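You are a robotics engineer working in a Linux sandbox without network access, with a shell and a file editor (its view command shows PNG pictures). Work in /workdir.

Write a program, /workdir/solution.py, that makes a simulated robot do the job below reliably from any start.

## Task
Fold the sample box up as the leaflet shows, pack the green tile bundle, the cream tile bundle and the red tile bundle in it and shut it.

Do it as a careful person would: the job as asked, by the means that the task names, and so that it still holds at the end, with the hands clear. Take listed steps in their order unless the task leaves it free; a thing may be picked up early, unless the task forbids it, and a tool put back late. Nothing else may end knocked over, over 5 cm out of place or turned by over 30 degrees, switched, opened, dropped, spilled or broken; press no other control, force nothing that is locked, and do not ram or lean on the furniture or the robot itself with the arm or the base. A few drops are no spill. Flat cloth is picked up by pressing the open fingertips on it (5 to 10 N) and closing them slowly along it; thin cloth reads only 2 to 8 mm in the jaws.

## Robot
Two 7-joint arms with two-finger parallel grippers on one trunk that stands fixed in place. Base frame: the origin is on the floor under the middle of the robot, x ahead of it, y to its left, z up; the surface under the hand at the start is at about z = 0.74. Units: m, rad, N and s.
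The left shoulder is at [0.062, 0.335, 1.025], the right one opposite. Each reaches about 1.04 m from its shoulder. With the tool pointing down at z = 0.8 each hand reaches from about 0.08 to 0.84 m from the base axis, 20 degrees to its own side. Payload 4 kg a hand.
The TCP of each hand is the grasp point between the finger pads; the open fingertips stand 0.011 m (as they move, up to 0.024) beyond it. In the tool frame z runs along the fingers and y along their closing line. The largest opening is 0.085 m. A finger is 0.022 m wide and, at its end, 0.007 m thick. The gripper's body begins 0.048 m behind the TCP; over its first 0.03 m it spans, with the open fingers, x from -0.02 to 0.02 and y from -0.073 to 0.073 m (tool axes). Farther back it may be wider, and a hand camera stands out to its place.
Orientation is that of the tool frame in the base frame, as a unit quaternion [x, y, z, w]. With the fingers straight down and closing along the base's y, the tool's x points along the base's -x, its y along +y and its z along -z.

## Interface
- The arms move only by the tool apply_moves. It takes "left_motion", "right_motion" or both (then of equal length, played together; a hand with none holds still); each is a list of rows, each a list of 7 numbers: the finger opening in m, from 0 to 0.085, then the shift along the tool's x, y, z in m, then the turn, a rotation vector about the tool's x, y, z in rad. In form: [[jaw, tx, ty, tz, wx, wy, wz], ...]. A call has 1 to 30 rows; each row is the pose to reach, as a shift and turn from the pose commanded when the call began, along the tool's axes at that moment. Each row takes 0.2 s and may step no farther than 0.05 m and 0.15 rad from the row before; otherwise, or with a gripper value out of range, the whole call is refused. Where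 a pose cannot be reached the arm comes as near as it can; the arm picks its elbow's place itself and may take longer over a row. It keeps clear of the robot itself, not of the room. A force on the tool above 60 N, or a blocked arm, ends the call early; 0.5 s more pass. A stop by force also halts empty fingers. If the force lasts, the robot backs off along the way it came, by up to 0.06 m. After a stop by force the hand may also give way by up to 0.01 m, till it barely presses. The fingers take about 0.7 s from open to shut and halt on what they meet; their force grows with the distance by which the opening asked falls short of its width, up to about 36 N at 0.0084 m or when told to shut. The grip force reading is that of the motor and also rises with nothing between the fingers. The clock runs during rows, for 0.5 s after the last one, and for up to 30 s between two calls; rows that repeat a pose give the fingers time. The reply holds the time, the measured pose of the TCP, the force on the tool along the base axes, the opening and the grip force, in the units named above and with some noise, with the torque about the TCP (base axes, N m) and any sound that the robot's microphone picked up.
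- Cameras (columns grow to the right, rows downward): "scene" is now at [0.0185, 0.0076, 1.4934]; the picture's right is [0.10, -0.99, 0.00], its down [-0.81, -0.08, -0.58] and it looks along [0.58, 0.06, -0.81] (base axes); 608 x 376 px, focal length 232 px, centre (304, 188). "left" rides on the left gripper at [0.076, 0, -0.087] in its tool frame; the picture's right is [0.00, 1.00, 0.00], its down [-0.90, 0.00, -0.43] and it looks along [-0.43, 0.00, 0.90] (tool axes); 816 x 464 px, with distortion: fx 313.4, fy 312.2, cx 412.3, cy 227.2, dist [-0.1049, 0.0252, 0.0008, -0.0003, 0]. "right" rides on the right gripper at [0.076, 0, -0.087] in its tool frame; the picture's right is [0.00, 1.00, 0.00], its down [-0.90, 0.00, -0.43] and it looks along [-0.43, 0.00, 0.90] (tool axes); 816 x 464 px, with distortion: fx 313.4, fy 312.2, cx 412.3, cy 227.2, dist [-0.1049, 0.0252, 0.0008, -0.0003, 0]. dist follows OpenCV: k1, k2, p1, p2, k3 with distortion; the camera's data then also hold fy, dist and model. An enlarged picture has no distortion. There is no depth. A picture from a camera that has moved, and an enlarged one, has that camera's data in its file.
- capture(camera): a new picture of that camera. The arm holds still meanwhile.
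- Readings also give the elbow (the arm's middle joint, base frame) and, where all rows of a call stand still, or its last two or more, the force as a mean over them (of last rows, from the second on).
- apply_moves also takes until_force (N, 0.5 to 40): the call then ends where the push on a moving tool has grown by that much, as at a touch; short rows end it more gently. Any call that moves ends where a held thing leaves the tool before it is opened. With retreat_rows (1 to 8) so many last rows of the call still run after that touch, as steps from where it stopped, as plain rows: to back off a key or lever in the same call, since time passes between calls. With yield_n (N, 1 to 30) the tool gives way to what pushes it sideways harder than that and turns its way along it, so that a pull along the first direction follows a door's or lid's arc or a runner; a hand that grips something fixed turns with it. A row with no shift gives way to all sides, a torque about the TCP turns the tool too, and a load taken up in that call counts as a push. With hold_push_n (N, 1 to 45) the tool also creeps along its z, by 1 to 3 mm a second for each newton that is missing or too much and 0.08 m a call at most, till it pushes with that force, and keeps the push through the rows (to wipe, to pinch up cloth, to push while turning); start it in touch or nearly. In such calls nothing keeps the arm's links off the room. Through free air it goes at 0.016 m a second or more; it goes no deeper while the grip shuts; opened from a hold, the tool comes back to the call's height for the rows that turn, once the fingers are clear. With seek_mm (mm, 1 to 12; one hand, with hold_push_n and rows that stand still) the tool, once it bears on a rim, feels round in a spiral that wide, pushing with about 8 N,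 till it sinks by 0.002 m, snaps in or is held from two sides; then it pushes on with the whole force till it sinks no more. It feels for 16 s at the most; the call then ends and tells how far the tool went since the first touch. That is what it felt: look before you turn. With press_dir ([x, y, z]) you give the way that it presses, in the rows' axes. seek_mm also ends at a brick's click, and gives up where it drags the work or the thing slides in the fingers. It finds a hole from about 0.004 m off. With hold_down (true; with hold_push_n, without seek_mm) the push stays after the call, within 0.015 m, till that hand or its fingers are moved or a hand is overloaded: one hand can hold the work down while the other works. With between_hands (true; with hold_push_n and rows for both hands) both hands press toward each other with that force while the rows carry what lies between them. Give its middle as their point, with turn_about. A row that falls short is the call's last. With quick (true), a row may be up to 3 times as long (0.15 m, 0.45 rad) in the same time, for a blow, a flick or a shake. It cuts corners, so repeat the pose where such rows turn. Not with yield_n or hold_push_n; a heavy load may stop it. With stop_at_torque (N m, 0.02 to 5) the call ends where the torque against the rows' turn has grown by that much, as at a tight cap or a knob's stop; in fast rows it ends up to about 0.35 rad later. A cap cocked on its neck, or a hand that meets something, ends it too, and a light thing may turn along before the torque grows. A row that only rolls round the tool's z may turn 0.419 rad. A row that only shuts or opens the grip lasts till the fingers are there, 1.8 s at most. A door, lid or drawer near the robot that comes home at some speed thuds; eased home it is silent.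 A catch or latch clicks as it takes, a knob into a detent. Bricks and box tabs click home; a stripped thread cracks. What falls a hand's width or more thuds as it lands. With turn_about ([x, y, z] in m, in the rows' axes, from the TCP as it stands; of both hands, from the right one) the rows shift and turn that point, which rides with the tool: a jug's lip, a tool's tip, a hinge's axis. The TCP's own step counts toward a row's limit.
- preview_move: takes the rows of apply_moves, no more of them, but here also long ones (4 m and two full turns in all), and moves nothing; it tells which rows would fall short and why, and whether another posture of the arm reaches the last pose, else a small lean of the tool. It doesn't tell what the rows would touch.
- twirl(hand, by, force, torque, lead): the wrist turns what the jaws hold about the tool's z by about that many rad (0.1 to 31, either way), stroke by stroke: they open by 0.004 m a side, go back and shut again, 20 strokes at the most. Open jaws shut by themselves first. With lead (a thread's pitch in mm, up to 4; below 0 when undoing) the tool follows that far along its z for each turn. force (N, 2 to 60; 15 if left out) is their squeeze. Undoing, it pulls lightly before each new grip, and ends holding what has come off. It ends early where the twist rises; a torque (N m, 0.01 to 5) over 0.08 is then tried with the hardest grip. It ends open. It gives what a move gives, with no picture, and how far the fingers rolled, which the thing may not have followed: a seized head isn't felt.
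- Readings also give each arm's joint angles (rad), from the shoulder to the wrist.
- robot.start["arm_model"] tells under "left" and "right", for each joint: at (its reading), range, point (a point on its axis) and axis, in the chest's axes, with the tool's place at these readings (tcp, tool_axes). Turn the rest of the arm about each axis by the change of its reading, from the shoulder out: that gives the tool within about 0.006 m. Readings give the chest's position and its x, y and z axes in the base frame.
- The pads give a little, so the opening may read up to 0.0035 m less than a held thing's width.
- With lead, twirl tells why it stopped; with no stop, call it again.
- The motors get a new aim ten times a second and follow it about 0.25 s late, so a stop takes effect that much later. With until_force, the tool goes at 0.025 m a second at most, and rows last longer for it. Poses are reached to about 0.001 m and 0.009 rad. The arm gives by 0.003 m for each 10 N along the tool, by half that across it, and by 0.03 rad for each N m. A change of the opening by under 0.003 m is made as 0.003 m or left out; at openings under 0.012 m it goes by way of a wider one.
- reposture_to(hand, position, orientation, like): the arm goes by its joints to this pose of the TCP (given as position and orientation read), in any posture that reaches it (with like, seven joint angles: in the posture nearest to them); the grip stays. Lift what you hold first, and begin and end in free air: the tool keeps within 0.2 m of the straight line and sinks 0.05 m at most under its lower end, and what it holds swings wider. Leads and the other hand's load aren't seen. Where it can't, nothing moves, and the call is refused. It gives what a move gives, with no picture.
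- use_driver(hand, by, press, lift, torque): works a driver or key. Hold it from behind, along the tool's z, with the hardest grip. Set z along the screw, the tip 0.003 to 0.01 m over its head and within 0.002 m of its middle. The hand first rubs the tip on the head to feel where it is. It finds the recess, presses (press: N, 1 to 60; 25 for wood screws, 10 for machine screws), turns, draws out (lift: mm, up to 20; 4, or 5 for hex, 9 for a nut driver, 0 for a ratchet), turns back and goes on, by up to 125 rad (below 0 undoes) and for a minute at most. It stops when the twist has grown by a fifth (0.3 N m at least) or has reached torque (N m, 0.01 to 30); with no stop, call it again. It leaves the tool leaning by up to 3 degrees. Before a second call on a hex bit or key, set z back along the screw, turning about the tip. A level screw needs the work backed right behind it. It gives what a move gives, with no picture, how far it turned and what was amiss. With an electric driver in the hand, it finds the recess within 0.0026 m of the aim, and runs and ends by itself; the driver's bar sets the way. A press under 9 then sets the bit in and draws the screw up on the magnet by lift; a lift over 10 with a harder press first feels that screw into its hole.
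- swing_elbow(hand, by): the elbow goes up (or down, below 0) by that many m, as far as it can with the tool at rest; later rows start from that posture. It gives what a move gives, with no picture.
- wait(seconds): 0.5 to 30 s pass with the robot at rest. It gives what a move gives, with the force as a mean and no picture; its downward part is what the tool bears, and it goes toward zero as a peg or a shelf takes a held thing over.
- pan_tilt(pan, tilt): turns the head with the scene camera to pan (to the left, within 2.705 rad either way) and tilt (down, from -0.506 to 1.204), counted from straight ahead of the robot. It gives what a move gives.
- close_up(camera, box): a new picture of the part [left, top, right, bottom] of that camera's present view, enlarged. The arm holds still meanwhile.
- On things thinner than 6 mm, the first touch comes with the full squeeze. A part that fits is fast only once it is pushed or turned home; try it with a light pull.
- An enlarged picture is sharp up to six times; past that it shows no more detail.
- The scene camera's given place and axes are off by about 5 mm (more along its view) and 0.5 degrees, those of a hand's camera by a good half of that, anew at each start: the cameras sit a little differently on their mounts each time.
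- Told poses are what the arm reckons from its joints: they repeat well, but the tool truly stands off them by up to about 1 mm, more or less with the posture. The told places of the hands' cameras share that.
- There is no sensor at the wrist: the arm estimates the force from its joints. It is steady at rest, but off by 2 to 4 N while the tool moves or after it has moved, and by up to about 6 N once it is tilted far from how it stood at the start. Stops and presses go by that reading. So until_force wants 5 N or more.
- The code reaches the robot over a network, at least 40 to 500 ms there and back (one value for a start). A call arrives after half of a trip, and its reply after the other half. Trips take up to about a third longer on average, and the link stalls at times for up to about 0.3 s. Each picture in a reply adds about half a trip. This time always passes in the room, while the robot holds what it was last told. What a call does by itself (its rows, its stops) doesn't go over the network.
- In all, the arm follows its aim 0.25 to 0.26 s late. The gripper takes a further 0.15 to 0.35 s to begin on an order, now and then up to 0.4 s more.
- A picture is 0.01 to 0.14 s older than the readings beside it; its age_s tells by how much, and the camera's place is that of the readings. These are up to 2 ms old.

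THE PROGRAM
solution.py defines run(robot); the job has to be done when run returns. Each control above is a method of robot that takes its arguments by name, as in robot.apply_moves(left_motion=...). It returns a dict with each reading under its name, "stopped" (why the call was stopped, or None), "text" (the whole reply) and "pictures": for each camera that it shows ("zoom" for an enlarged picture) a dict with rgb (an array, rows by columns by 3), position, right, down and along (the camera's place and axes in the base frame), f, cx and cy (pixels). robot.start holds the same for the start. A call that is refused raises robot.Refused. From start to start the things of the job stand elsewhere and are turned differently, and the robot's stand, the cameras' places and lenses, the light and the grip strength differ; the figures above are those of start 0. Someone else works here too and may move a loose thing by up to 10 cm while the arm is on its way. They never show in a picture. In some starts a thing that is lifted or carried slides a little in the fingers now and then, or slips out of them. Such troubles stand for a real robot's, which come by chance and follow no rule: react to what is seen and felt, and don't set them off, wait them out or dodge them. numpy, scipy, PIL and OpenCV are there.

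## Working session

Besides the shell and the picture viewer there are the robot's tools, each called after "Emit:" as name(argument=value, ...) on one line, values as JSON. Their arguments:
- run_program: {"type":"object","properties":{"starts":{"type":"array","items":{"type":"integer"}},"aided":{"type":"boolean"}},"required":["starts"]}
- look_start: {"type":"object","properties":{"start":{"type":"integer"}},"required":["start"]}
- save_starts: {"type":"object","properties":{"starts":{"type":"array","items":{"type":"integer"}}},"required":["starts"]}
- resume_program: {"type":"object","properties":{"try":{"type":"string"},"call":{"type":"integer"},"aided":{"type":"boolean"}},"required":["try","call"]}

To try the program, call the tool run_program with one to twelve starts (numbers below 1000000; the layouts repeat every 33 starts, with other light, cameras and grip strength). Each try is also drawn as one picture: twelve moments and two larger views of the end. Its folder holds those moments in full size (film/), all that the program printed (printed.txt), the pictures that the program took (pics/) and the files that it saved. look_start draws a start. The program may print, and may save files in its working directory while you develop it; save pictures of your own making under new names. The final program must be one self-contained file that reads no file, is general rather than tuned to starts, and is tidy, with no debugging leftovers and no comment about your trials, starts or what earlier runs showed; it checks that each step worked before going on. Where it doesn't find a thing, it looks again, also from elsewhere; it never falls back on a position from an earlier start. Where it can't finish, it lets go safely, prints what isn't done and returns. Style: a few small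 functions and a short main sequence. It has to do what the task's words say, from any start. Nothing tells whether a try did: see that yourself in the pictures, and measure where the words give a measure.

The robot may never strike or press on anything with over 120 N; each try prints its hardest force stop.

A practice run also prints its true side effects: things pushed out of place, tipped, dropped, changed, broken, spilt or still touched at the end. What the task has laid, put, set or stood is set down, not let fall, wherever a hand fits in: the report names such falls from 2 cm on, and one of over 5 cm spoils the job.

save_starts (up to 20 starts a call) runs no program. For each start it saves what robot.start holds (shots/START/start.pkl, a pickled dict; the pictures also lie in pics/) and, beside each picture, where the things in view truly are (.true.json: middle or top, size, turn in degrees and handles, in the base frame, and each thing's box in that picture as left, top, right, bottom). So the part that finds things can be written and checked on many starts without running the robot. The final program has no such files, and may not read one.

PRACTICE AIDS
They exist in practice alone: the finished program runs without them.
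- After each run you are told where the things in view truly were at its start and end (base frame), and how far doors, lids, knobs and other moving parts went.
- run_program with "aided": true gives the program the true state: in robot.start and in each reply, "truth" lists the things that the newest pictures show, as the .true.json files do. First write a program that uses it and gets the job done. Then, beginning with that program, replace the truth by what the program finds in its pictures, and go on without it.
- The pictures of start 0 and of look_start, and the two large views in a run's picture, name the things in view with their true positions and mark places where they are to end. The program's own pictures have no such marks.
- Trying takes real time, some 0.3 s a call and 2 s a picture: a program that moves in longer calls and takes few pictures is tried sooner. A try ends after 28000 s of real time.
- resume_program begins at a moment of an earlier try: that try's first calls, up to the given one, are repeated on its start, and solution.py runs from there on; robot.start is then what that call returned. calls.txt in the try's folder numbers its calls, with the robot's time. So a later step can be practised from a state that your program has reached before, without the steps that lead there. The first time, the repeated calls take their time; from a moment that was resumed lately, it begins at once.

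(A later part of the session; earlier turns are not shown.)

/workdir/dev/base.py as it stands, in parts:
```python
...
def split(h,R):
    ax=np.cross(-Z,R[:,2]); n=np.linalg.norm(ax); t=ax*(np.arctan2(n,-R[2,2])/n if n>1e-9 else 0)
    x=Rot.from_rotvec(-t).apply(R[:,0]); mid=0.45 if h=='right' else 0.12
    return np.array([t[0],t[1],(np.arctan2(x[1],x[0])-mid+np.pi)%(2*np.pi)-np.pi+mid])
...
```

Emit:
run_program(starts=[100,101,102,103,104,105,106,107,108,109,110])

```text
start 100: the program ran to its end; ended at 733 s after 277 calls; force stops 0; side effects: none; picture: runs/068_start100/film.png
truly, at the start (base frame, m): sample box middle [0.614, -0.002, 0.741], turned 153.0 degrees; green tile bundle middle [0.511, 0.194, 0.749], turned -178.0 degrees; sample box inside top [0.613, -0.003, 0.743], turned 153.0 degrees; cream tile bundle middle [0.583, 0.326, 0.749], turned -127.0 degrees; red tile bundle middle [0.772, -0.51, 0.749], turned 148.0 degrees; sample box lid middle [0.513, -0.196, 0.741], turned to 0.0 degrees (shut 90.0, open 0.0); sample box lid flap middle [0.466, -0.287, 0.741], turned to 0.0 degrees (shut 90.0, open 0.0); sample box right lid wing middle [0.426, -0.154, 0.741], turned to 0.0 degrees (shut 90.0, open 0.0); sample box left lid wing middle [0.597, -0.244, 0.741], turned to 0.0 degrees (shut 90.0, open 0.0); sample box back wall middle [0.562, -0.101, 0.741], turned to -0.0 degrees (shut 90.0, open 0.0); sample box right back ear middle [0.468, -0.051, 0.741], turned to 0.0 degrees (shut 90.0, open 0.0); sample box left back ear middle [0.658, -0.15, 0.741], turned to 0.0 degrees (shut 90.0, open 0.0); sample box right side middle [0.519, 0.048, 0.741], turned to -0.0 degrees (shut 90.0, open 0.0); sample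 box right front ear middle [0.571, 0.148, 0.741], turned to -0.0 degrees (shut 90.0, open 0.0); sample box left side middle [0.709, -0.051, 0.741], turned to -0.0 degrees (shut 90.0, open 0.0); sample box front wall middle [0.666, 0.098, 0.741], turned to -0.0 degrees (shut 90.0, open 0.0)
truly, at the end (base frame, m): sample box middle [0.517, 0.071, 0.741], turned -180.0 degrees; green tile bundle middle [0.55, 0.092, 0.752], turned -180.0 degrees; sample box inside top [0.517, 0.069, 0.743], turned -180.0 degrees; cream tile bundle middle [0.489, 0.092, 0.752], turned -90.0 degrees
truly, parts that move: sample box lid turns from 90 (shut) to 0 (open) degrees: 0 at the start, -2.1 to 94.6 on the way, 94.6 at the end; sample box lid flap turns from 90 (shut) to 0 (open) degrees: 0 at the start, 0 to 99.7 on the way, 85.1 at the end; sample box right lid wing turns from 90 (shut) to 0 (open) degrees: 0 at the start, 0 to 161.3 on the way, 94.8 at the end; sample box left lid wing turns from 90 (shut) to 0 (open) degrees: 0 at the start, 0 to 159.8 on the way, 95 at the end; sample box back wall turns from 90 (shut) to 0 (open) degrees: -0 at the start, -1.7 to 90.5 on the way, 87.7 at the end; sample box right back ear turns from 90 (shut) to 0 (open) degrees: 0 at the start, -28 to 146.5 on the way, 89.5 at the end; sample box left back ear turns from 90 (shut) to 0 (open) degrees: 0 at the start, -27.9 to 144.5 on the way, 89.5 at the end; sample box right side turns from 90 (shut) to 0 (open) degrees: -0 at the start, -0.1 to 146.9 on the way, 89.8 at the end
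The box is folded, packed and shut.

start 101: the program ran to its end; ended at 748 s after 253 calls; force stops 0; side effects: none; picture: runs/068_start101/film.png
truly, at the start (base frame, m): sample box middle [0.612, 0.021, 0.741], turned 45.0 degrees; green tile bundle middle [0.724, 0.412, 0.749], turned -120.0 degrees; sample box inside top [0.61, 0.022, 0.743], turned 45.0 degrees; cream tile bundle middle [0.886, 0.205, 0.749], turned -5.0 degrees; red tile bundle middle [0.734, -0.358, 0.749], turned -16.0 degrees; sample box right lid wing middle [0.524, 0.248, 0.741], turned to 0.0 degrees (shut 90.0, open 0.0); sample box lid middle [0.457, 0.177, 0.741], turned to -0.0 degrees (shut 90.0, open 0.0); sample box lid flap middle [0.385, 0.25, 0.741], turned to -0.0 degrees (shut 90.0, open 0.0); sample box right back ear middle [0.609, 0.176, 0.741], turned to 0.0 degrees (shut 90.0, open 0.0); sample box back wall middle [0.533, 0.101, 0.741], turned to -0.0 degrees (shut 90.0, open 0.0); sample box left lid wing middle [0.386, 0.111, 0.741], turned to 0.0 degrees (shut 90.0, open 0.0); sample box left front ear middle [0.615, -0.134, 0.741], turned to -0.0 degrees (shut 90.0, open 0.0); sample box left side middle [0.535, -0.054, 0.741], turned to 0.0 degrees (shut 90.0, open 0.0); sample box left back ear middle [0.457, 0.025, 0.741], turned to 0.0 degrees (shut 90.0, open 0.0); sample box right side middle [0.688, 0.097, 0.741], turned to -0.0 degrees (shut 90.0, open 0.0); sample box front wall middle [0.691, -0.059, 0.741], turned to -0.0 degrees (shut 90.0, open 0.0)
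truly, at the end (base frame, m): sample box middle [0.518, -0.069, 0.741], turned 0.0 degrees; green tile bundle middle [0.55, -0.093, 0.752], turned -90.0 degrees; sample box inside top [0.518, -0.068, 0.743], turned 0.0 degrees; cream tile bundle middle [0.489, -0.093, 0.752], turned 0.0 degrees
truly, parts that move: sample box right lid wing turns from 90 (shut) to 0 (open) degrees: 0 at the start, 0 to 159.3 on the way, 95.1 at the end; sample box lid turns from 90 (shut) to 0 (open) degrees: -0 at the start, -2.3 to 93.3 on the way, 93.3 at the end; sample box lid flap turns from 90 (shut) to 0 (open) degrees: -0 at the start, -0.2 to 100.4 on the way, 86.7 at the end; sample box right back ear turns from 90 (shut) to 0 (open) degrees: 0 at the start, -27.9 to 145.4 on the way, 89.5 at the end; sample box back wall turns from 90 (shut) to 0 (open) degrees: -0 at the start, -1.7 to 90.5 on the way, 88.8 at the end; sample box left lid wing turns from 90 (shut) to 0 (open) degrees: 0 at the start, 0 to 161.2 on the way, 94.6 at the end; sample box left front ear turns from 90 (shut) to 0 (open) degrees: -0 at the start, -27.9 to 150.6 on the way, 89.6 at the end; sample box left side turns from 90 (shut) to 0 (open) degrees: 0 at the start, 0 to 146.7 on the way, 89.6 at the end
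The box is folded, packed and shut.

start 102: the program ran to its end; ended at 670 s after 261 calls; force stops 0; side effects: none; picture: runs/068_start102/film.png
truly, at the start (base frame, m): sample box middle [0.668, 0.13, 0.741], turned 157.0 degrees; green tile bundle middle [0.704, 0.44, 0.749], turned -3.0 degrees; sample box inside top [0.667, 0.129, 0.743], turned 157.0 degrees; cream tile bundle middle [0.838, 0.299, 0.749], turned 130.0 degrees; red tile bundle middle [0.552, -0.32, 0.749], turned -48.0 degrees; sample box right lid wing middle [0.493, -0.038, 0.741], turned to 0.0 degrees (shut 90.0, open 0.0); sample box lid flap middle [0.544, -0.167, 0.741], turned to 0.0 degrees (shut 90.0, open 0.0); sample box lid middle [0.583, -0.072, 0.741], turned to 0.0 degrees (shut 90.0, open 0.0); sample box right back ear middle [0.526, 0.068, 0.741], turned to 0.0 degrees (shut 90.0, open 0.0); sample box right side middle [0.569, 0.171, 0.741], turned to -0.0 degrees (shut 90.0, open 0.0); sample box right front ear middle [0.612, 0.275, 0.741], turned to -0.0 degrees (shut 90.0, open 0.0); sample box back wall middle [0.625, 0.026, 0.741], turned to -0.0 degrees (shut 90.0, open 0.0); sample box left lid wing middle [0.672, -0.113, 0.741], turned to 0.0 degrees (shut 90.0, open 0.0); sample box front wall middle [0.711, 0.234, 0.741], turned to -0.0 degrees (shut 90.0, open 0.0); sample box left back ear middle [0.724, -0.014, 0.741], turned to 0.0 degrees (shut 90.0, open 0.0); sample box wall top middle [0.722, 0.26, 0.741], turned to -0.0 degrees (shut 90.0, open 0.0)
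truly, at the end (base frame, m): sample box middle [0.524, 0.071, 0.741], turned -180.0 degrees; green tile bundle middle [0.551, 0.092, 0.752], turned 0.0 degrees; sample box inside top [0.524, 0.069, 0.743], turned -180.0 degrees; cream tile bundle middle [0.491, 0.091, 0.752], turned 90.0 degrees
truly, parts that move: sample box right lid wing turns from 90 (shut) to 0 (open) degrees: 0 at the start, -0.2 to 160.4 on the way, 94.6 at the end; sample box lid flap turns from 90 (shut) to 0 (open) degrees: 0 at the start, 0 to 99.6 on the way, 85.8 at the end; sample box lid turns from 90 (shut) to 0 (open) degrees: 0 at the start, -2.2 to 94 on the way, 94 at the end; sample box right back ear turns from 90 (shut) to 0 (open) degrees: 0 at the start, -27.9 to 146.8 on the way, 89.5 at the end; sample box right side turns from 90 (shut) to 0 (open) degrees: -0 at the start, -0.2 to 146.7 on the way, 89.7 at the end; sample box right front ear turns from 90 (shut) to 0 (open) degrees: -0 at the start, -27.9 to 144.9 on the way, 89.6 at the end; sample box back wall turns from 90 (shut) to 0 (open) degrees: -0 at the start, -1.7 to 90.5 on the way, 87.6 at the end; sample box left lid wing turns from 90 (shut) to 0 (open) degrees: 0 at the start, 0 to 157.2 on the way, 93.7 at the end
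The box is folded, packed and shut.

start 103: the program ran to its end; ended at 648 s after 248 calls; force stops 0; side effects: none; picture: runs/068_start103/film.png
truly, at the start (base frame, m): sample box middle [0.542, 0.135, 0.741], turned 170.0 degrees; green tile bundle middle [0.569, 0.418, 0.749], turned 132.0 degrees; sample box inside top [0.541, 0.133, 0.743], turned 170.0 degrees; cream tile bundle middle [0.633, 0.523, 0.749], turned 109.0 degrees; red tile bundle middle [0.621, -0.32, 0.749], turned -107.0 degrees; sample box lid middle [0.503, -0.081, 0.741], turned to 0.0 degrees (shut 90.0, open 0.0); sample box left lid wing middle [0.598, -0.101, 0.741], turned to 0.0 degrees (shut 90.0, open 0.0); sample box lid flap middle [0.485, -0.182, 0.741], turned to 0.0 degrees (shut 90.0, open 0.0); sample box right lid wing middle [0.407, -0.067, 0.741], turned to 0.0 degrees (shut 90.0, open 0.0); sample box back wall middle [0.522, 0.025, 0.741], turned to -0.0 degrees (shut 90.0, open 0.0); sample box left back ear middle [0.628, 0.006, 0.741], turned to 0.0 degrees (shut 90.0, open 0.0); sample box right front ear middle [0.456, 0.265, 0.741], turned to -0.0 degrees (shut 90.0, open 0.0); sample box right back ear middle [0.417, 0.044, 0.741], turned to 0.0 degrees (shut 90.0, open 0.0); sample box wall top middle [0.566, 0.274, 0.741], turned to -0.0 degrees (shut 90.0, open 0.0); sample box inner wall middle [0.571, 0.302, 0.741], turned to -0.0 degrees (shut 90.0, open 0.0); sample box front wall middle [0.561, 0.246, 0.741], turned to -0.0 degrees (shut 90.0, open 0.0)
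truly, at the end (base frame, m): sample box middle [0.466, 0.071, 0.741], turned -180.0 degrees; green tile bundle middle [0.496, 0.093, 0.752], turned 91.0 degrees; sample box inside top [0.466, 0.069, 0.743], turned -180.0 degrees; cream tile bundle middle [0.435, 0.092, 0.752], turned 90.0 degrees
truly, parts that move: sample box lid turns from 90 (shut) to 0 (open) degrees: 0 at the start, -2.3 to 94.4 on the way, 94.4 at the end; sample box left lid wing turns from 90 (shut) to 0 (open) degrees: 0 at the start, 0 to 158.3 on the way, 94.2 at the end; sample box lid flap turns from 90 (shut) to 0 (open) degrees: 0 at the start, 0 to 100.6 on the way, 85.4 at the end; sample box right lid wing turns from 90 (shut) to 0 (open) degrees: 0 at the start, -0.2 to 159.7 on the way, 94.6 at the end; sample box back wall turns from 90 (shut) to 0 (open) degrees: -0 at the start, -1.7 to 90.5 on the way, 87.7 at the end; sample box left back ear turns from 90 (shut) to 0 (open) degrees: 0 at the start, -27.9 to 146.3 on the way, 89.5 at the end; sample box right front ear turns from 90 (shut) to 0 (open) degrees: -0 at the start, -36.6 to 147.7 on the way, 89.6 at the end; sample box right back ear turns from 90 (shut) to 0 (open) degrees: 0 at the start, -36.6 to 146.3 on the way, 89.5 at the end
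The box is folded, packed and shut.

start 104: the program ran to its end; ended at 719 s after 302 calls; force stops 0; side effects: none; picture: runs/068_start104/film.png
truly, at the start (base frame, m): sample box middle [0.659, -0.008, 0.741], turned 3.0 degrees; green tile bundle middle [0.6, 0.468, 0.749], turned -20.0 degrees; sample box inside top [0.659, -0.006, 0.743], turned 3.0 degrees; cream tile bundle middle [0.745, 0.443, 0.749], turned -166.0 degrees; red tile bundle middle [0.773, -0.304, 0.749], turned -90.0 degrees; sample box lid flap middle [0.645, 0.314, 0.741], turned to 0.0 degrees (shut 90.0, open 0.0); sample box left lid wing middle [0.553, 0.211, 0.741], turned to 0.0 degrees (shut 90.0, open 0.0); sample box left front ear middle [0.557, -0.125, 0.741], turned to -0.0 degrees (shut 90.0, open 0.0); sample box lid middle [0.65, 0.212, 0.741], turned to 0.0 degrees (shut 90.0, open 0.0); sample box left side middle [0.552, -0.012, 0.741], turned to -0.0 degrees (shut 90.0, open 0.0); sample box left back ear middle [0.548, 0.099, 0.741], turned to 0.0 degrees (shut 90.0, open 0.0); sample box front wall middle [0.664, -0.12, 0.741], turned to -0.0 degrees (shut 90.0, open 0.0); sample box wall top middle [0.666, -0.149, 0.741], turned to -0.0 degrees (shut 90.0, open 0.0); sample box inner wall middle [0.667, -0.177, 0.741], turned to -0.0 degrees (shut 90.0, open 0.0); sample box right lid wing middle [0.746, 0.219, 0.741], turned to 0.0 degrees (shut 90.0, open 0.0); sample box back wall middle [0.654, 0.105, 0.741], turned to -0.0 degrees (shut 90.0, open 0.0)
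truly, at the end (base frame, m): sample box middle [0.518, -0.07, 0.741], turned 0.0 degrees; green tile bundle middle [0.547, -0.092, 0.752], turned -1.0 degrees; sample box inside top [0.518, -0.069, 0.743], turned 0.0 degrees; cream tile bundle middle [0.487, -0.092, 0.752], turned 180.0 degrees
truly, parts that move: sample box lid flap turns from 90 (shut) to 0 (open) degrees: 0 at the start, 0 to 102.8 on the way, 85.3 at the end; sample box left lid wing turns from 90 (shut) to 0 (open) degrees: 0 at the start, 0 to 159.8 on the way, 94.6 at the end; sample box left front ear turns from 90 (shut) to 0 (open) degrees: -0 at the start, -28.1 to 148.3 on the way, 89.6 at the end; sample box lid turns from 90 (shut) to 0 (open) degrees: 0 at the start, -2.2 to 94.4 on the way, 94.4 at the end; sample box left side turns from 90 (shut) to 0 (open) degrees: -0 at the start, -0 to 146.9 on the way, 89.8 at the end; sample box left back ear turns from 90 (shut) to 0 (open) degrees: 0 at the start, -28.1 to 144.9 on the way, 89.5 at the end; sample box front wall turns from 90 (shut) to 0 (open) degrees: -0 at the start, -0 to 90.6 on the way, 89.4 at the end; sample box wall top turns from 90 (shut) to 0 (open) degrees: -0 at the start, -0 to 98.4 on the way, 88.6 at the end
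The box is folded, packed and shut.

start 105: the program ran to its end; ended at 706 s after 290 calls; force stops 0; side effects: none; picture: runs/068_start105/film.png
truly, at the start (base frame, m): sample box middle [0.6, 0.118, 0.741], turned -167.0 degrees; green tile bundle middle [0.602, 0.345, 0.749], turned -165.0 degrees; sample box inside top [0.601, 0.116, 0.743], turned -167.0 degrees; cream tile bundle middle [0.812, 0.347, 0.749], turned 64.0 degrees; red tile bundle middle [0.645, -0.297, 0.749], turned 133.0 degrees; sample box inner wall middle [0.563, 0.283, 0.741], turned to -0.0 degrees (shut 90.0, open 0.0); sample box wall top middle [0.57, 0.256, 0.741], turned to -0.0 degrees (shut 90.0, open 0.0); sample box front wall middle [0.576, 0.227, 0.741], turned to -0.0 degrees (shut 90.0, open 0.0); sample box right front ear middle [0.471, 0.204, 0.741], turned to -0.0 degrees (shut 90.0, open 0.0); sample box left front ear middle [0.68, 0.251, 0.741], turned to -0.0 degrees (shut 90.0, open 0.0); sample box right back ear middle [0.52, -0.015, 0.741], turned to 0.0 degrees (shut 90.0, open 0.0); sample box right lid wing middle [0.554, -0.121, 0.741], turned to 0.0 degrees (shut 90.0, open 0.0); sample box right side middle [0.496, 0.095, 0.741], turned to -0.0 degrees (shut 90.0, open 0.0); sample box left side middle [0.705, 0.141, 0.741], turned to -0.0 degrees (shut 90.0, open 0.0); sample box lid middle [0.648, -0.096, 0.741], turned to 0.0 degrees (shut 90.0, open 0.0); sample box back wall middle [0.625, 0.008, 0.741], turned to -0.0 degrees (shut 90.0, open 0.0)
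truly, at the end (base frame, m): sample box middle [0.526, 0.071, 0.741], turned -180.0 degrees; green tile bundle middle [0.561, 0.093, 0.752], turned -180.0 degrees; sample box inside top [0.526, 0.07, 0.743], turned -180.0 degrees; cream tile bundle middle [0.5, 0.092, 0.752], turned 91.0 degrees
truly, parts that move: sample box inner wall turns from 90 (shut) to 0 (open) degrees: -0 at the start, -0 to 108.7 on the way, 89.9 at the end; sample box wall top turns from 90 (shut) to 0 (open) degrees: -0 at the start, -0.1 to 98.3 on the way, 89.3 at the end; sample box front wall turns from 90 (shut) to 0 (open) degrees: -0 at the start, -0 to 90.6 on the way, 89.4 at the end; sample box right front ear turns from 90 (shut) to 0 (open) degrees: -0 at the start, -28.1 to 145.3 on the way, 89.6 at the end; sample box left front ear turns from 90 (shut) to 0 (open) degrees: -0 at the start, -25.3 to 147.1 on the way, 89.6 at the end; sample box right back ear turns from 90 (shut) to 0 (open) degrees: 0 at the start, -28 to 146.4 on the way, 89.5 at the end; sample box right lid wing turns from 90 (shut) to 0 (open) degrees: 0 at the start, -0.3 to 160.5 on the way, 94.6 at the end; sample box right side turns from 90 (shut) to 0 (open) degrees: -0 at the start, -0 to 146.9 on the way, 89.6 at the end
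The box is folded, packed and shut.

start 106: the program ran to its end; ended at 663 s after 278 calls; force stops 0; side effects: none; picture: runs/068_start106/film.png
truly, at the start (base frame, m): sample box middle [0.57, 0.118, 0.741], turned 177.0 degrees; green tile bundle middle [0.436, 0.445, 0.749], turned -169.0 degrees; sample box inside top [0.57, 0.116, 0.743], turned 177.0 degrees; cream tile bundle middle [0.699, 0.339, 0.749], turned 15.0 degrees; red tile bundle middle [0.713, -0.296, 0.749], turned 161.0 degrees; sample box lid middle [0.558, -0.101, 0.741], turned to 0.0 degrees (shut 90.0, open 0.0); sample box right lid wing middle [0.461, -0.099, 0.741], turned to 0.0 degrees (shut 90.0, open 0.0); sample box back wall middle [0.564, 0.006, 0.741], turned to -0.0 degrees (shut 90.0, open 0.0); sample box lid flap middle [0.552, -0.204, 0.741], turned to 0.0 degrees (shut 90.0, open 0.0); sample box left lid wing middle [0.654, -0.11, 0.741], turned to 0.0 degrees (shut 90.0, open 0.0); sample box right back ear middle [0.457, 0.012, 0.741], turned to 0.0 degrees (shut 90.0, open 0.0); sample box left back ear middle [0.671, 0.0, 0.741], turned to 0.0 degrees (shut 90.0, open 0.0); sample box right side middle [0.463, 0.124, 0.741], turned to -0.0 degrees (shut 90.0, open 0.0); sample box left side middle [0.677, 0.112, 0.741], turned to -0.0 degrees (shut 90.0, open 0.0); sample box inner wall middle [0.579, 0.287, 0.741], turned to -0.0 degrees (shut 90.0, open 0.0); sample box wall top middle [0.578, 0.259, 0.741], turned to -0.0 degrees (shut 90.0, open 0.0)
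truly, at the end (base frame, m): sample box middle [0.475, 0.07, 0.741], turned 180.0 degrees; green tile bundle middle [0.507, 0.093, 0.752], turned -180.0 degrees; sample box inside top [0.475, 0.069, 0.743], turned 180.0 degrees; cream tile bundle middle [0.447, 0.092, 0.752], turned 1.0 degrees
truly, parts that move: sample box lid turns from 90 (shut) to 0 (open) degrees: 0 at the start, -1.7 to 94.4 on the way, 94.4 at the end; sample box right lid wing turns from 90 (shut) to 0 (open) degrees: 0 at the start, -0.1 to 162.6 on the way, 94.5 at the end; sample box back wall turns from 90 (shut) to 0 (open) degrees: -0 at the start, -1.7 to 90.5 on the way, 87.7 at the end; sample box lid flap turns from 90 (shut) to 0 (open) degrees: 0 at the start, 0 to 100.1 on the way, 85.3 at the end; sample box left lid wing turns from 90 (shut) to 0 (open) degrees: 0 at the start, -0.3 to 160.8 on the way, 95.3 at the end; sample box right back ear turns from 90 (shut) to 0 (open) degrees: 0 at the start, -34.1 to 146 on the way, 89.5 at the end; sample box left back ear turns from 90 (shut) to 0 (open) degrees: 0 at the start, -27.9 to 143.4 on the way, 89.5 at the end; sample box right side turns from 90 (shut) to 0 (open) degrees: -0 at the start, -0.5 to 148.2 on the way, 89.6 at the end
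The box is folded, packed and shut.

start 107: the program ran to its end; ended at 691 s after 271 calls; force stops 0; side effects: none; picture: runs/068_start107/film.png
truly, at the start (base frame, m): sample box middle [0.601, 0.153, 0.741], turned 172.0 degrees; green tile bundle middle [0.595, 0.399, 0.749], turned 60.0 degrees; sample box inside top [0.601, 0.151, 0.743], turned 172.0 degrees; cream tile bundle middle [0.787, 0.341, 0.749], turned 2.0 degrees; red tile bundle middle [0.587, -0.241, 0.749], turned -177.0 degrees; sample box right front ear middle [0.51, 0.278, 0.741], turned to -0.0 degrees (shut 90.0, open 0.0); sample box right side middle [0.495, 0.167, 0.741], turned to -0.0 degrees (shut 90.0, open 0.0); sample box right lid wing middle [0.476, -0.055, 0.741], turned to 0.0 degrees (shut 90.0, open 0.0); sample box right back ear middle [0.48, 0.056, 0.741], turned to 0.0 degrees (shut 90.0, open 0.0); sample box front wall middle [0.616, 0.264, 0.741], turned to -0.0 degrees (shut 90.0, open 0.0); sample box wall top middle [0.62, 0.293, 0.741], turned to -0.0 degrees (shut 90.0, open 0.0); sample box inner wall middle [0.623, 0.321, 0.741], turned to -0.0 degrees (shut 90.0, open 0.0); sample box lid middle [0.572, -0.065, 0.741], turned to 0.0 degrees (shut 90.0, open 0.0); sample box back wall middle [0.586, 0.041, 0.741], turned to -0.0 degrees (shut 90.0, open 0.0); sample box lid flap middle [0.558, -0.166, 0.741], turned to 0.0 degrees (shut 90.0, open 0.0); sample box left front ear middle [0.722, 0.25, 0.741], turned to -0.0 degrees (shut 90.0, open 0.0)
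truly, at the end (base frame, m): sample box middle [0.523, 0.072, 0.741], turned 180.0 degrees; green tile bundle middle [0.553, 0.094, 0.752], turned 90.0 degrees; sample box inside top [0.523, 0.07, 0.743], turned 180.0 degrees; cream tile bundle middle [0.491, 0.093, 0.752], turned 0.0 degrees
truly, parts that move: sample box right front ear turns from 90 (shut) to 0 (open) degrees: -0 at the start, -39.9 to 147.3 on the way, 89.6 at the end; sample box right side turns from 90 (shut) to 0 (open) degrees: -0 at the start, -0.6 to 149.6 on the way, 89.6 at the end; sample box right lid wing turns from 90 (shut) to 0 (open) degrees: 0 at the start, -0.1 to 159.6 on the way, 94.6 at the end; sample box right back ear turns from 90 (shut) to 0 (open) degrees: 0 at the start, -39.9 to 145.9 on the way, 89.5 at the end; sample box front wall turns from 90 (shut) to 0 (open) degrees: -0 at the start, -0 to 90.6 on the way, 89.4 at the end; sample box wall top turns from 90 (shut) to 0 (open) degrees: -0 at the start, -0 to 98.3 on the way, 89.3 at the end; sample box inner wall turns from 90 (shut) to 0 (open) degrees: -0 at the start, -0 to 109.7 on the way, 89.9 at the end; sample box lid turns from 90 (shut) to 0 (open) degrees: 0 at the start, -1.9 to 94.4 on the way, 94.4 at the end
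The box is folded, packed and shut.

start 108: the program ran to its end; ended at 655 s after 257 calls; force stops 0; side effects: none; picture: runs/068_start108/film.png
truly, at the start (base frame, m): sample box middle [0.615, 0.164, 0.741], turned 150.0 degrees; green tile bundle middle [0.575, 0.473, 0.749], turned -165.0 degrees; sample box inside top [0.614, 0.163, 0.743], turned 150.0 degrees; cream tile bundle middle [0.818, 0.434, 0.749], turned 18.0 degrees; red tile bundle middle [0.68, -0.299, 0.749], turned -90.0 degrees; sample box lid middle [0.506, -0.026, 0.741], turned to 0.0 degrees (shut 90.0, open 0.0); sample box lid flap middle [0.455, -0.115, 0.741], turned to 0.0 degrees (shut 90.0, open 0.0); sample box right lid wing middle [0.42, 0.019, 0.741], turned to 0.0 degrees (shut 90.0, open 0.0); sample box right front ear middle [0.578, 0.315, 0.741], turned to -0.0 degrees (shut 90.0, open 0.0); sample box left lid wing middle [0.589, -0.077, 0.741], turned to 0.0 degrees (shut 90.0, open 0.0); sample box back wall middle [0.559, 0.067, 0.741], turned to -0.0 degrees (shut 90.0, open 0.0); sample box right back ear middle [0.467, 0.12, 0.741], turned to 0.0 degrees (shut 90.0, open 0.0); sample box right side middle [0.522, 0.218, 0.741], turned to -0.0 degrees (shut 90.0, open 0.0); sample box left back ear middle [0.652, 0.014, 0.741], turned to 0.0 degrees (shut 90.0, open 0.0); sample box wall top middle [0.685, 0.287, 0.741], turned to -0.0 degrees (shut 90.0, open 0.0); sample box front wall middle [0.671, 0.262, 0.741], turned to -0.0 degrees (shut 90.0, open 0.0)
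truly, at the end (base frame, m): sample box middle [0.523, 0.071, 0.741], turned 180.0 degrees; green tile bundle middle [0.554, 0.093, 0.752], turned -180.0 degrees; sample box inside top [0.523, 0.069, 0.743], turned 180.0 degrees; cream tile bundle middle [0.494, 0.092, 0.752], turned 0.0 degrees
truly, parts that move: sample box lid turns from 90 (shut) to 0 (open) degrees: 0 at the start, -2 to 93.6 on the way, 93.6 at the end; sample box lid flap turns from 90 (shut) to 0 (open) degrees: 0 at the start, -0.1 to 101 on the way, 86.3 at the end; sample box right lid wing turns from 90 (shut) to 0 (open) degrees: 0 at the start, 0 to 158.4 on the way, 94.4 at the end; sample box right front ear turns from 90 (shut) to 0 (open) degrees: -0 at the start, -27.9 to 146.2 on the way, 89.6 at the end; sample box left lid wing turns from 90 (shut) to 0 (open) degrees: 0 at the start, -0.1 to 158.1 on the way, 94.2 at the end; sample box back wall turns from 90 (shut) to 0 (open) degrees: -0 at the start, -1.7 to 90.5 on the way, 88.7 at the end; sample box right back ear turns from 90 (shut) to 0 (open) degrees: 0 at the start, -27.9 to 145.3 on the way, 89.5 at the end; sample box right side turns from 90 (shut) to 0 (open) degrees: -0 at the start, -0.2 to 146.5 on the way, 89.6 at the end
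The box is folded, packed and shut.

start 109: the program ran to its end; ended at 713 s after 285 calls; force stops 0; side effects: none; picture: runs/068_start109/film.png
truly, at the start (base frame, m): sample box middle [0.616, 0.172, 0.741], turned 161.0 degrees; green tile bundle middle [0.621, 0.427, 0.749], turned -96.0 degrees; sample box inside top [0.615, 0.17, 0.743], turned 161.0 degrees; cream tile bundle middle [0.866, 0.385, 0.749], turned -114.0 degrees; red tile bundle middle [0.624, -0.317, 0.749], turned 103.0 degrees; sample box right front ear middle [0.55, 0.312, 0.741], turned to -0.0 degrees (shut 90.0, open 0.0); sample box lid flap middle [0.513, -0.133, 0.741], turned to 0.0 degrees (shut 90.0, open 0.0); sample box right lid wing middle [0.453, -0.008, 0.741], turned to 0.0 degrees (shut 90.0, open 0.0); sample box inner wall middle [0.67, 0.332, 0.741], turned to -0.0 degrees (shut 90.0, open 0.0); sample box lid middle [0.546, -0.036, 0.741], turned to 0.0 degrees (shut 90.0, open 0.0); sample box wall top middle [0.661, 0.305, 0.741], turned to -0.0 degrees (shut 90.0, open 0.0); sample box front wall middle [0.651, 0.278, 0.741], turned to -0.0 degrees (shut 90.0, open 0.0); sample box left lid wing middle [0.636, -0.07, 0.741], turned to 0.0 degrees (shut 90.0, open 0.0); sample box right back ear middle [0.478, 0.1, 0.741], turned to 0.0 degrees (shut 90.0, open 0.0); sample box back wall middle [0.58, 0.065, 0.741], turned to -0.0 degrees (shut 90.0, open 0.0); sample box right side middle [0.514, 0.206, 0.741], turned to -0.0 degrees (shut 90.0, open 0.0)
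truly, at the end (base frame, m): sample box middle [0.524, 0.071, 0.741], turned 180.0 degrees; green tile bundle middle [0.551, 0.093, 0.752], turned -89.0 degrees; sample box inside top [0.524, 0.07, 0.743], turned 180.0 degrees; cream tile bundle middle [0.492, 0.093, 0.752], turned -89.0 degrees
truly, parts that move: sample box right front ear turns from 90 (shut) to 0 (open) degrees: -0 at the start, -28.8 to 145.4 on the way, 89.6 at the end; sample box lid flap turns from 90 (shut) to 0 (open) degrees: 0 at the start, 0 to 100.3 on the way, 85.7 at the end; sample box right lid wing turns from 90 (shut) to 0 (open) degrees: 0 at the start, 0 to 160.2 on the way, 94.6 at the end; sample box inner wall turns from 90 (shut) to 0 (open) degrees: -0 at the start, -0 to 108.4 on the way, 91.2 at the end; sample box lid turns from 90 (shut) to 0 (open) degrees: 0 at the start, -2.2 to 94 on the way, 94 at the end; sample box wall top turns from 90 (shut) to 0 (open) degrees: -0 at the start, -0.2 to 98.4 on the way, 88 at the end; sample box front wall turns from 90 (shut) to 0 (open) degrees: -0 at the start, -0 to 90.6 on the way, 89.4 at the end; sample box left lid wing turns from 90 (shut) to 0 (open) degrees: 0 at the start, 0 to 157.2 on the way, 93.2 at the end
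The box is folded, packed and shut.

start 110: the program ran to its end; ended at 780 s after 289 calls; force stops 0; side effects: none; picture: runs/068_start110/film.png
truly, at the start (base frame, m): sample box middle [0.601, 0.095, 0.741], turned 148.0 degrees; green tile bundle middle [0.532, 0.421, 0.749], turned 76.0 degrees; sample box inside top [0.6, 0.093, 0.743], turned 148.0 degrees; cream tile bundle middle [0.628, 0.457, 0.749], turned 1.0 degrees; red tile bundle middle [0.512, -0.313, 0.749], turned -17.0 degrees; sample box left lid wing middle [0.563, -0.145, 0.741], turned to 0.0 degrees (shut 90.0, open 0.0); sample box lid middle [0.483, -0.09, 0.741], turned to -0.0 degrees (shut 90.0, open 0.0); sample box lid flap middle [0.428, -0.177, 0.741], turned to 0.0 degrees (shut 90.0, open 0.0); sample box left back ear middle [0.631, -0.057, 0.741], turned to 0.0 degrees (shut 90.0, open 0.0); sample box back wall middle [0.541, 0.0, 0.741], turned to -0.0 degrees (shut 90.0, open 0.0); sample box right lid wing middle [0.4, -0.041, 0.741], turned to 0.0 degrees (shut 90.0, open 0.0); sample box right back ear middle [0.451, 0.058, 0.741], turned to 0.0 degrees (shut 90.0, open 0.0); sample box left side middle [0.692, 0.037, 0.741], turned to -0.0 degrees (shut 90.0, open 0.0); sample box right front ear middle [0.571, 0.247, 0.741], turned to -0.0 degrees (shut 90.0, open 0.0); sample box right side middle [0.511, 0.152, 0.741], turned to 0.0 degrees (shut 90.0, open 0.0); sample box inner wall middle [0.692, 0.238, 0.741], turned to -0.0 degrees (shut 90.0, open 0.0)
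truly, at the end (base frame, m): sample box middle [0.525, 0.07, 0.741], turned 180.0 degrees; green tile bundle middle [0.561, 0.092, 0.752], turned 90.0 degrees; sample box inside top [0.525, 0.069, 0.743], turned 180.0 degrees; cream tile bundle middle [0.499, 0.092, 0.752], turned 1.0 degrees
truly, parts that move: sample box left lid wing turns from 90 (shut) to 0 (open) degrees: 0 at the start, -0.1 to 159.4 on the way, 94.7 at the end; sample box lid turns from 90 (shut) to 0 (open) degrees: -0 at the start, -1.8 to 93.3 on the way, 93.3 at the end; sample box lid flap turns from 90 (shut) to 0 (open) degrees: 0 at the start, 0 to 99.8 on the way, 86.7 at the end; sample box left back ear turns from 90 (shut) to 0 (open) degrees: 0 at the start, -27.9 to 144.3 on the way, 89.5 at the end; sample box back wall turns from 90 (shut) to 0 (open) degrees: -0 at the start, -1.7 to 90.5 on the way, 88.7 at the end; sample box right lid wing turns from 90 (shut) to 0 (open) degrees: 0 at the start, 0 to 161.4 on the way, 94.7 at the end; sample box right back ear turns from 90 (shut) to 0 (open) degrees: 0 at the start, -29.4 to 147.2 on the way, 89.5 at the end; sample box left side turns from 90 (shut) to 0 (open) degrees: -0 at the start, -0 to 146.6 on the way, 89.5 at the end
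The box is folded, packed and shut.
```

View /workdir/runs/068_start104/film.png

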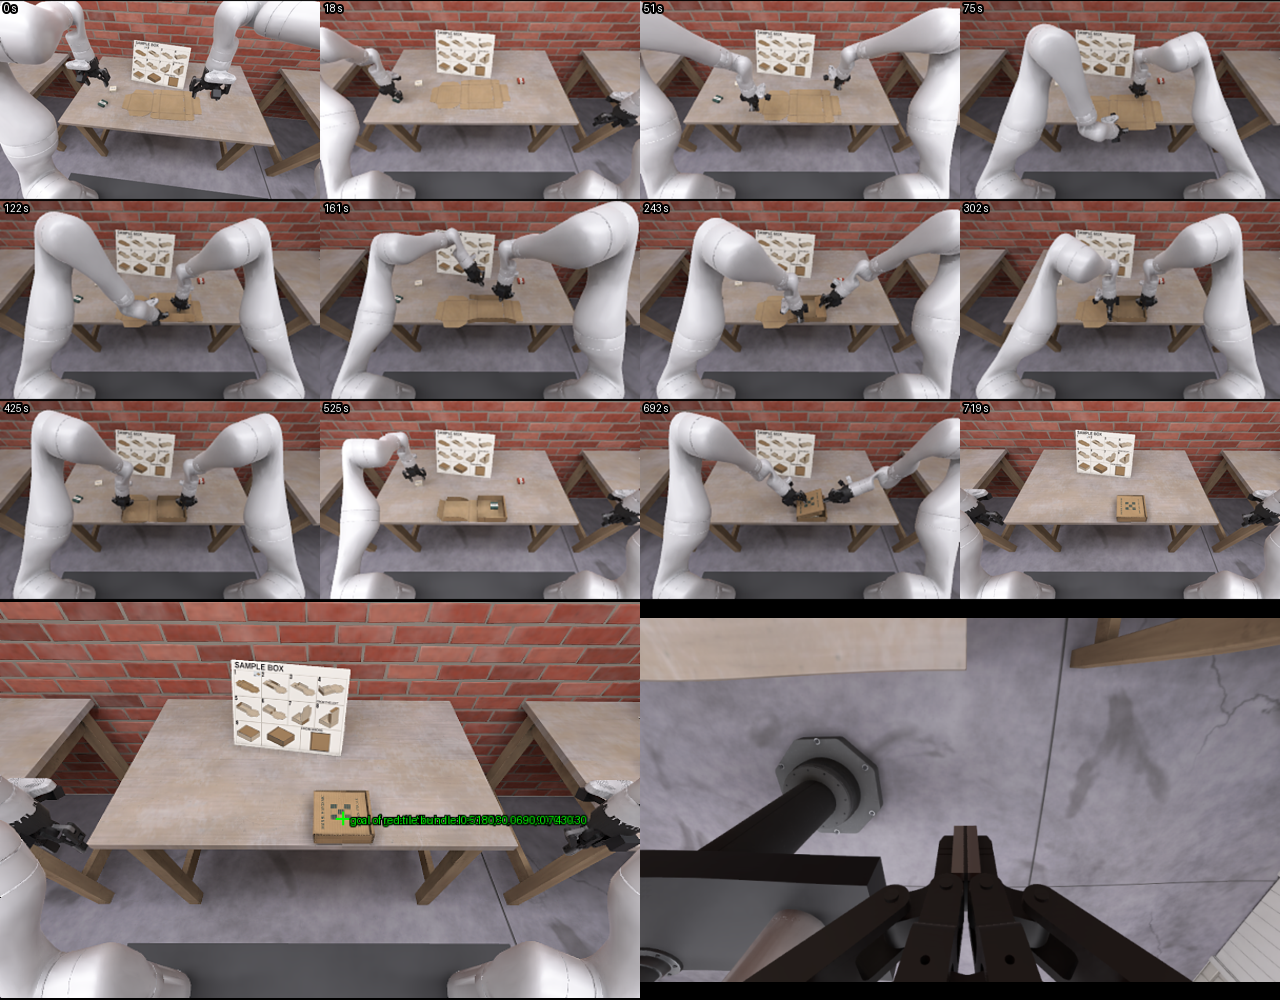

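```bash
cd /workdir && ls runs/068_start104 runs/068_start104/pics | head -70 | tr '\n' ' '; cat > dev/ends.py <<'EOF'
import sys,glob,re,numpy as np,cv2
rows=[]
for d in sorted(glob.glob(f'/workdir/runs/{sys.argv[1]}_*')):
    pics=sorted(glob.glob(d+'/pics/*.png'))
    hand=[p for p in pics if 'scene' not in p][-1]; scene=[p for p in pics if 'scene' in p][-1]
    a=cv2.resize(cv2.imread(hand)[:,130:690],(240,200)); b=cv2.resize(cv2.imread(scene)[90:250,210:402],(240,200))
    cv2.putText(a,d.split('start')[-1],(4,18),0,0.6,(0,255,255),2)
    rows.append(np.hstack([a,b]))
while len(rows)%3: rows.append(rows[0]*0)
cv2.imwrite(f'/workdir/dev/ends_{sys.argv[1]}.png',np.vstack([np.hstack(rows[i:i+3]) for i in range(0,len(rows),3)]))
EOF
python dev/ends.py 068
```

```text
runs/068_start104: calls.txt film film.png pics printed.txt solution.py  runs/068_start104/pics: 000_left.json 000_left.png 000_right.json 000_right.png 000_scene.json 000_scene.png 005_scene.json 005_scene.png 007_left.json 007_left.png 018_left.json 018_left.png 022_scene.json 022_scene.png 024_left.json 024_left.png 025_right.json 025_right.png 034_left.json 034_left.png 035_right.json 035_right.png 044_left.json 044_left.png 045_right.json 045_right.png 054_left.json 054_left.png 055_right.json 055_right.png 235_scene.json 235_scene.png 237_left.json 237_left.png 247_left.json 247_left.png 249_left.json 249_left.png 259_left.json 259_left.png 268_left.json 268_left.png 272_right.json 272_right.png 281_right.json 281_right.png 290_right.json 290_right.png 292_right.json 292_right.png 300_right.json 300_right.png 308_right.json 308_right.png 310_right.json 310_right.png 320_right.json 320_right.png 348_scene.json 348_scene.png 
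```

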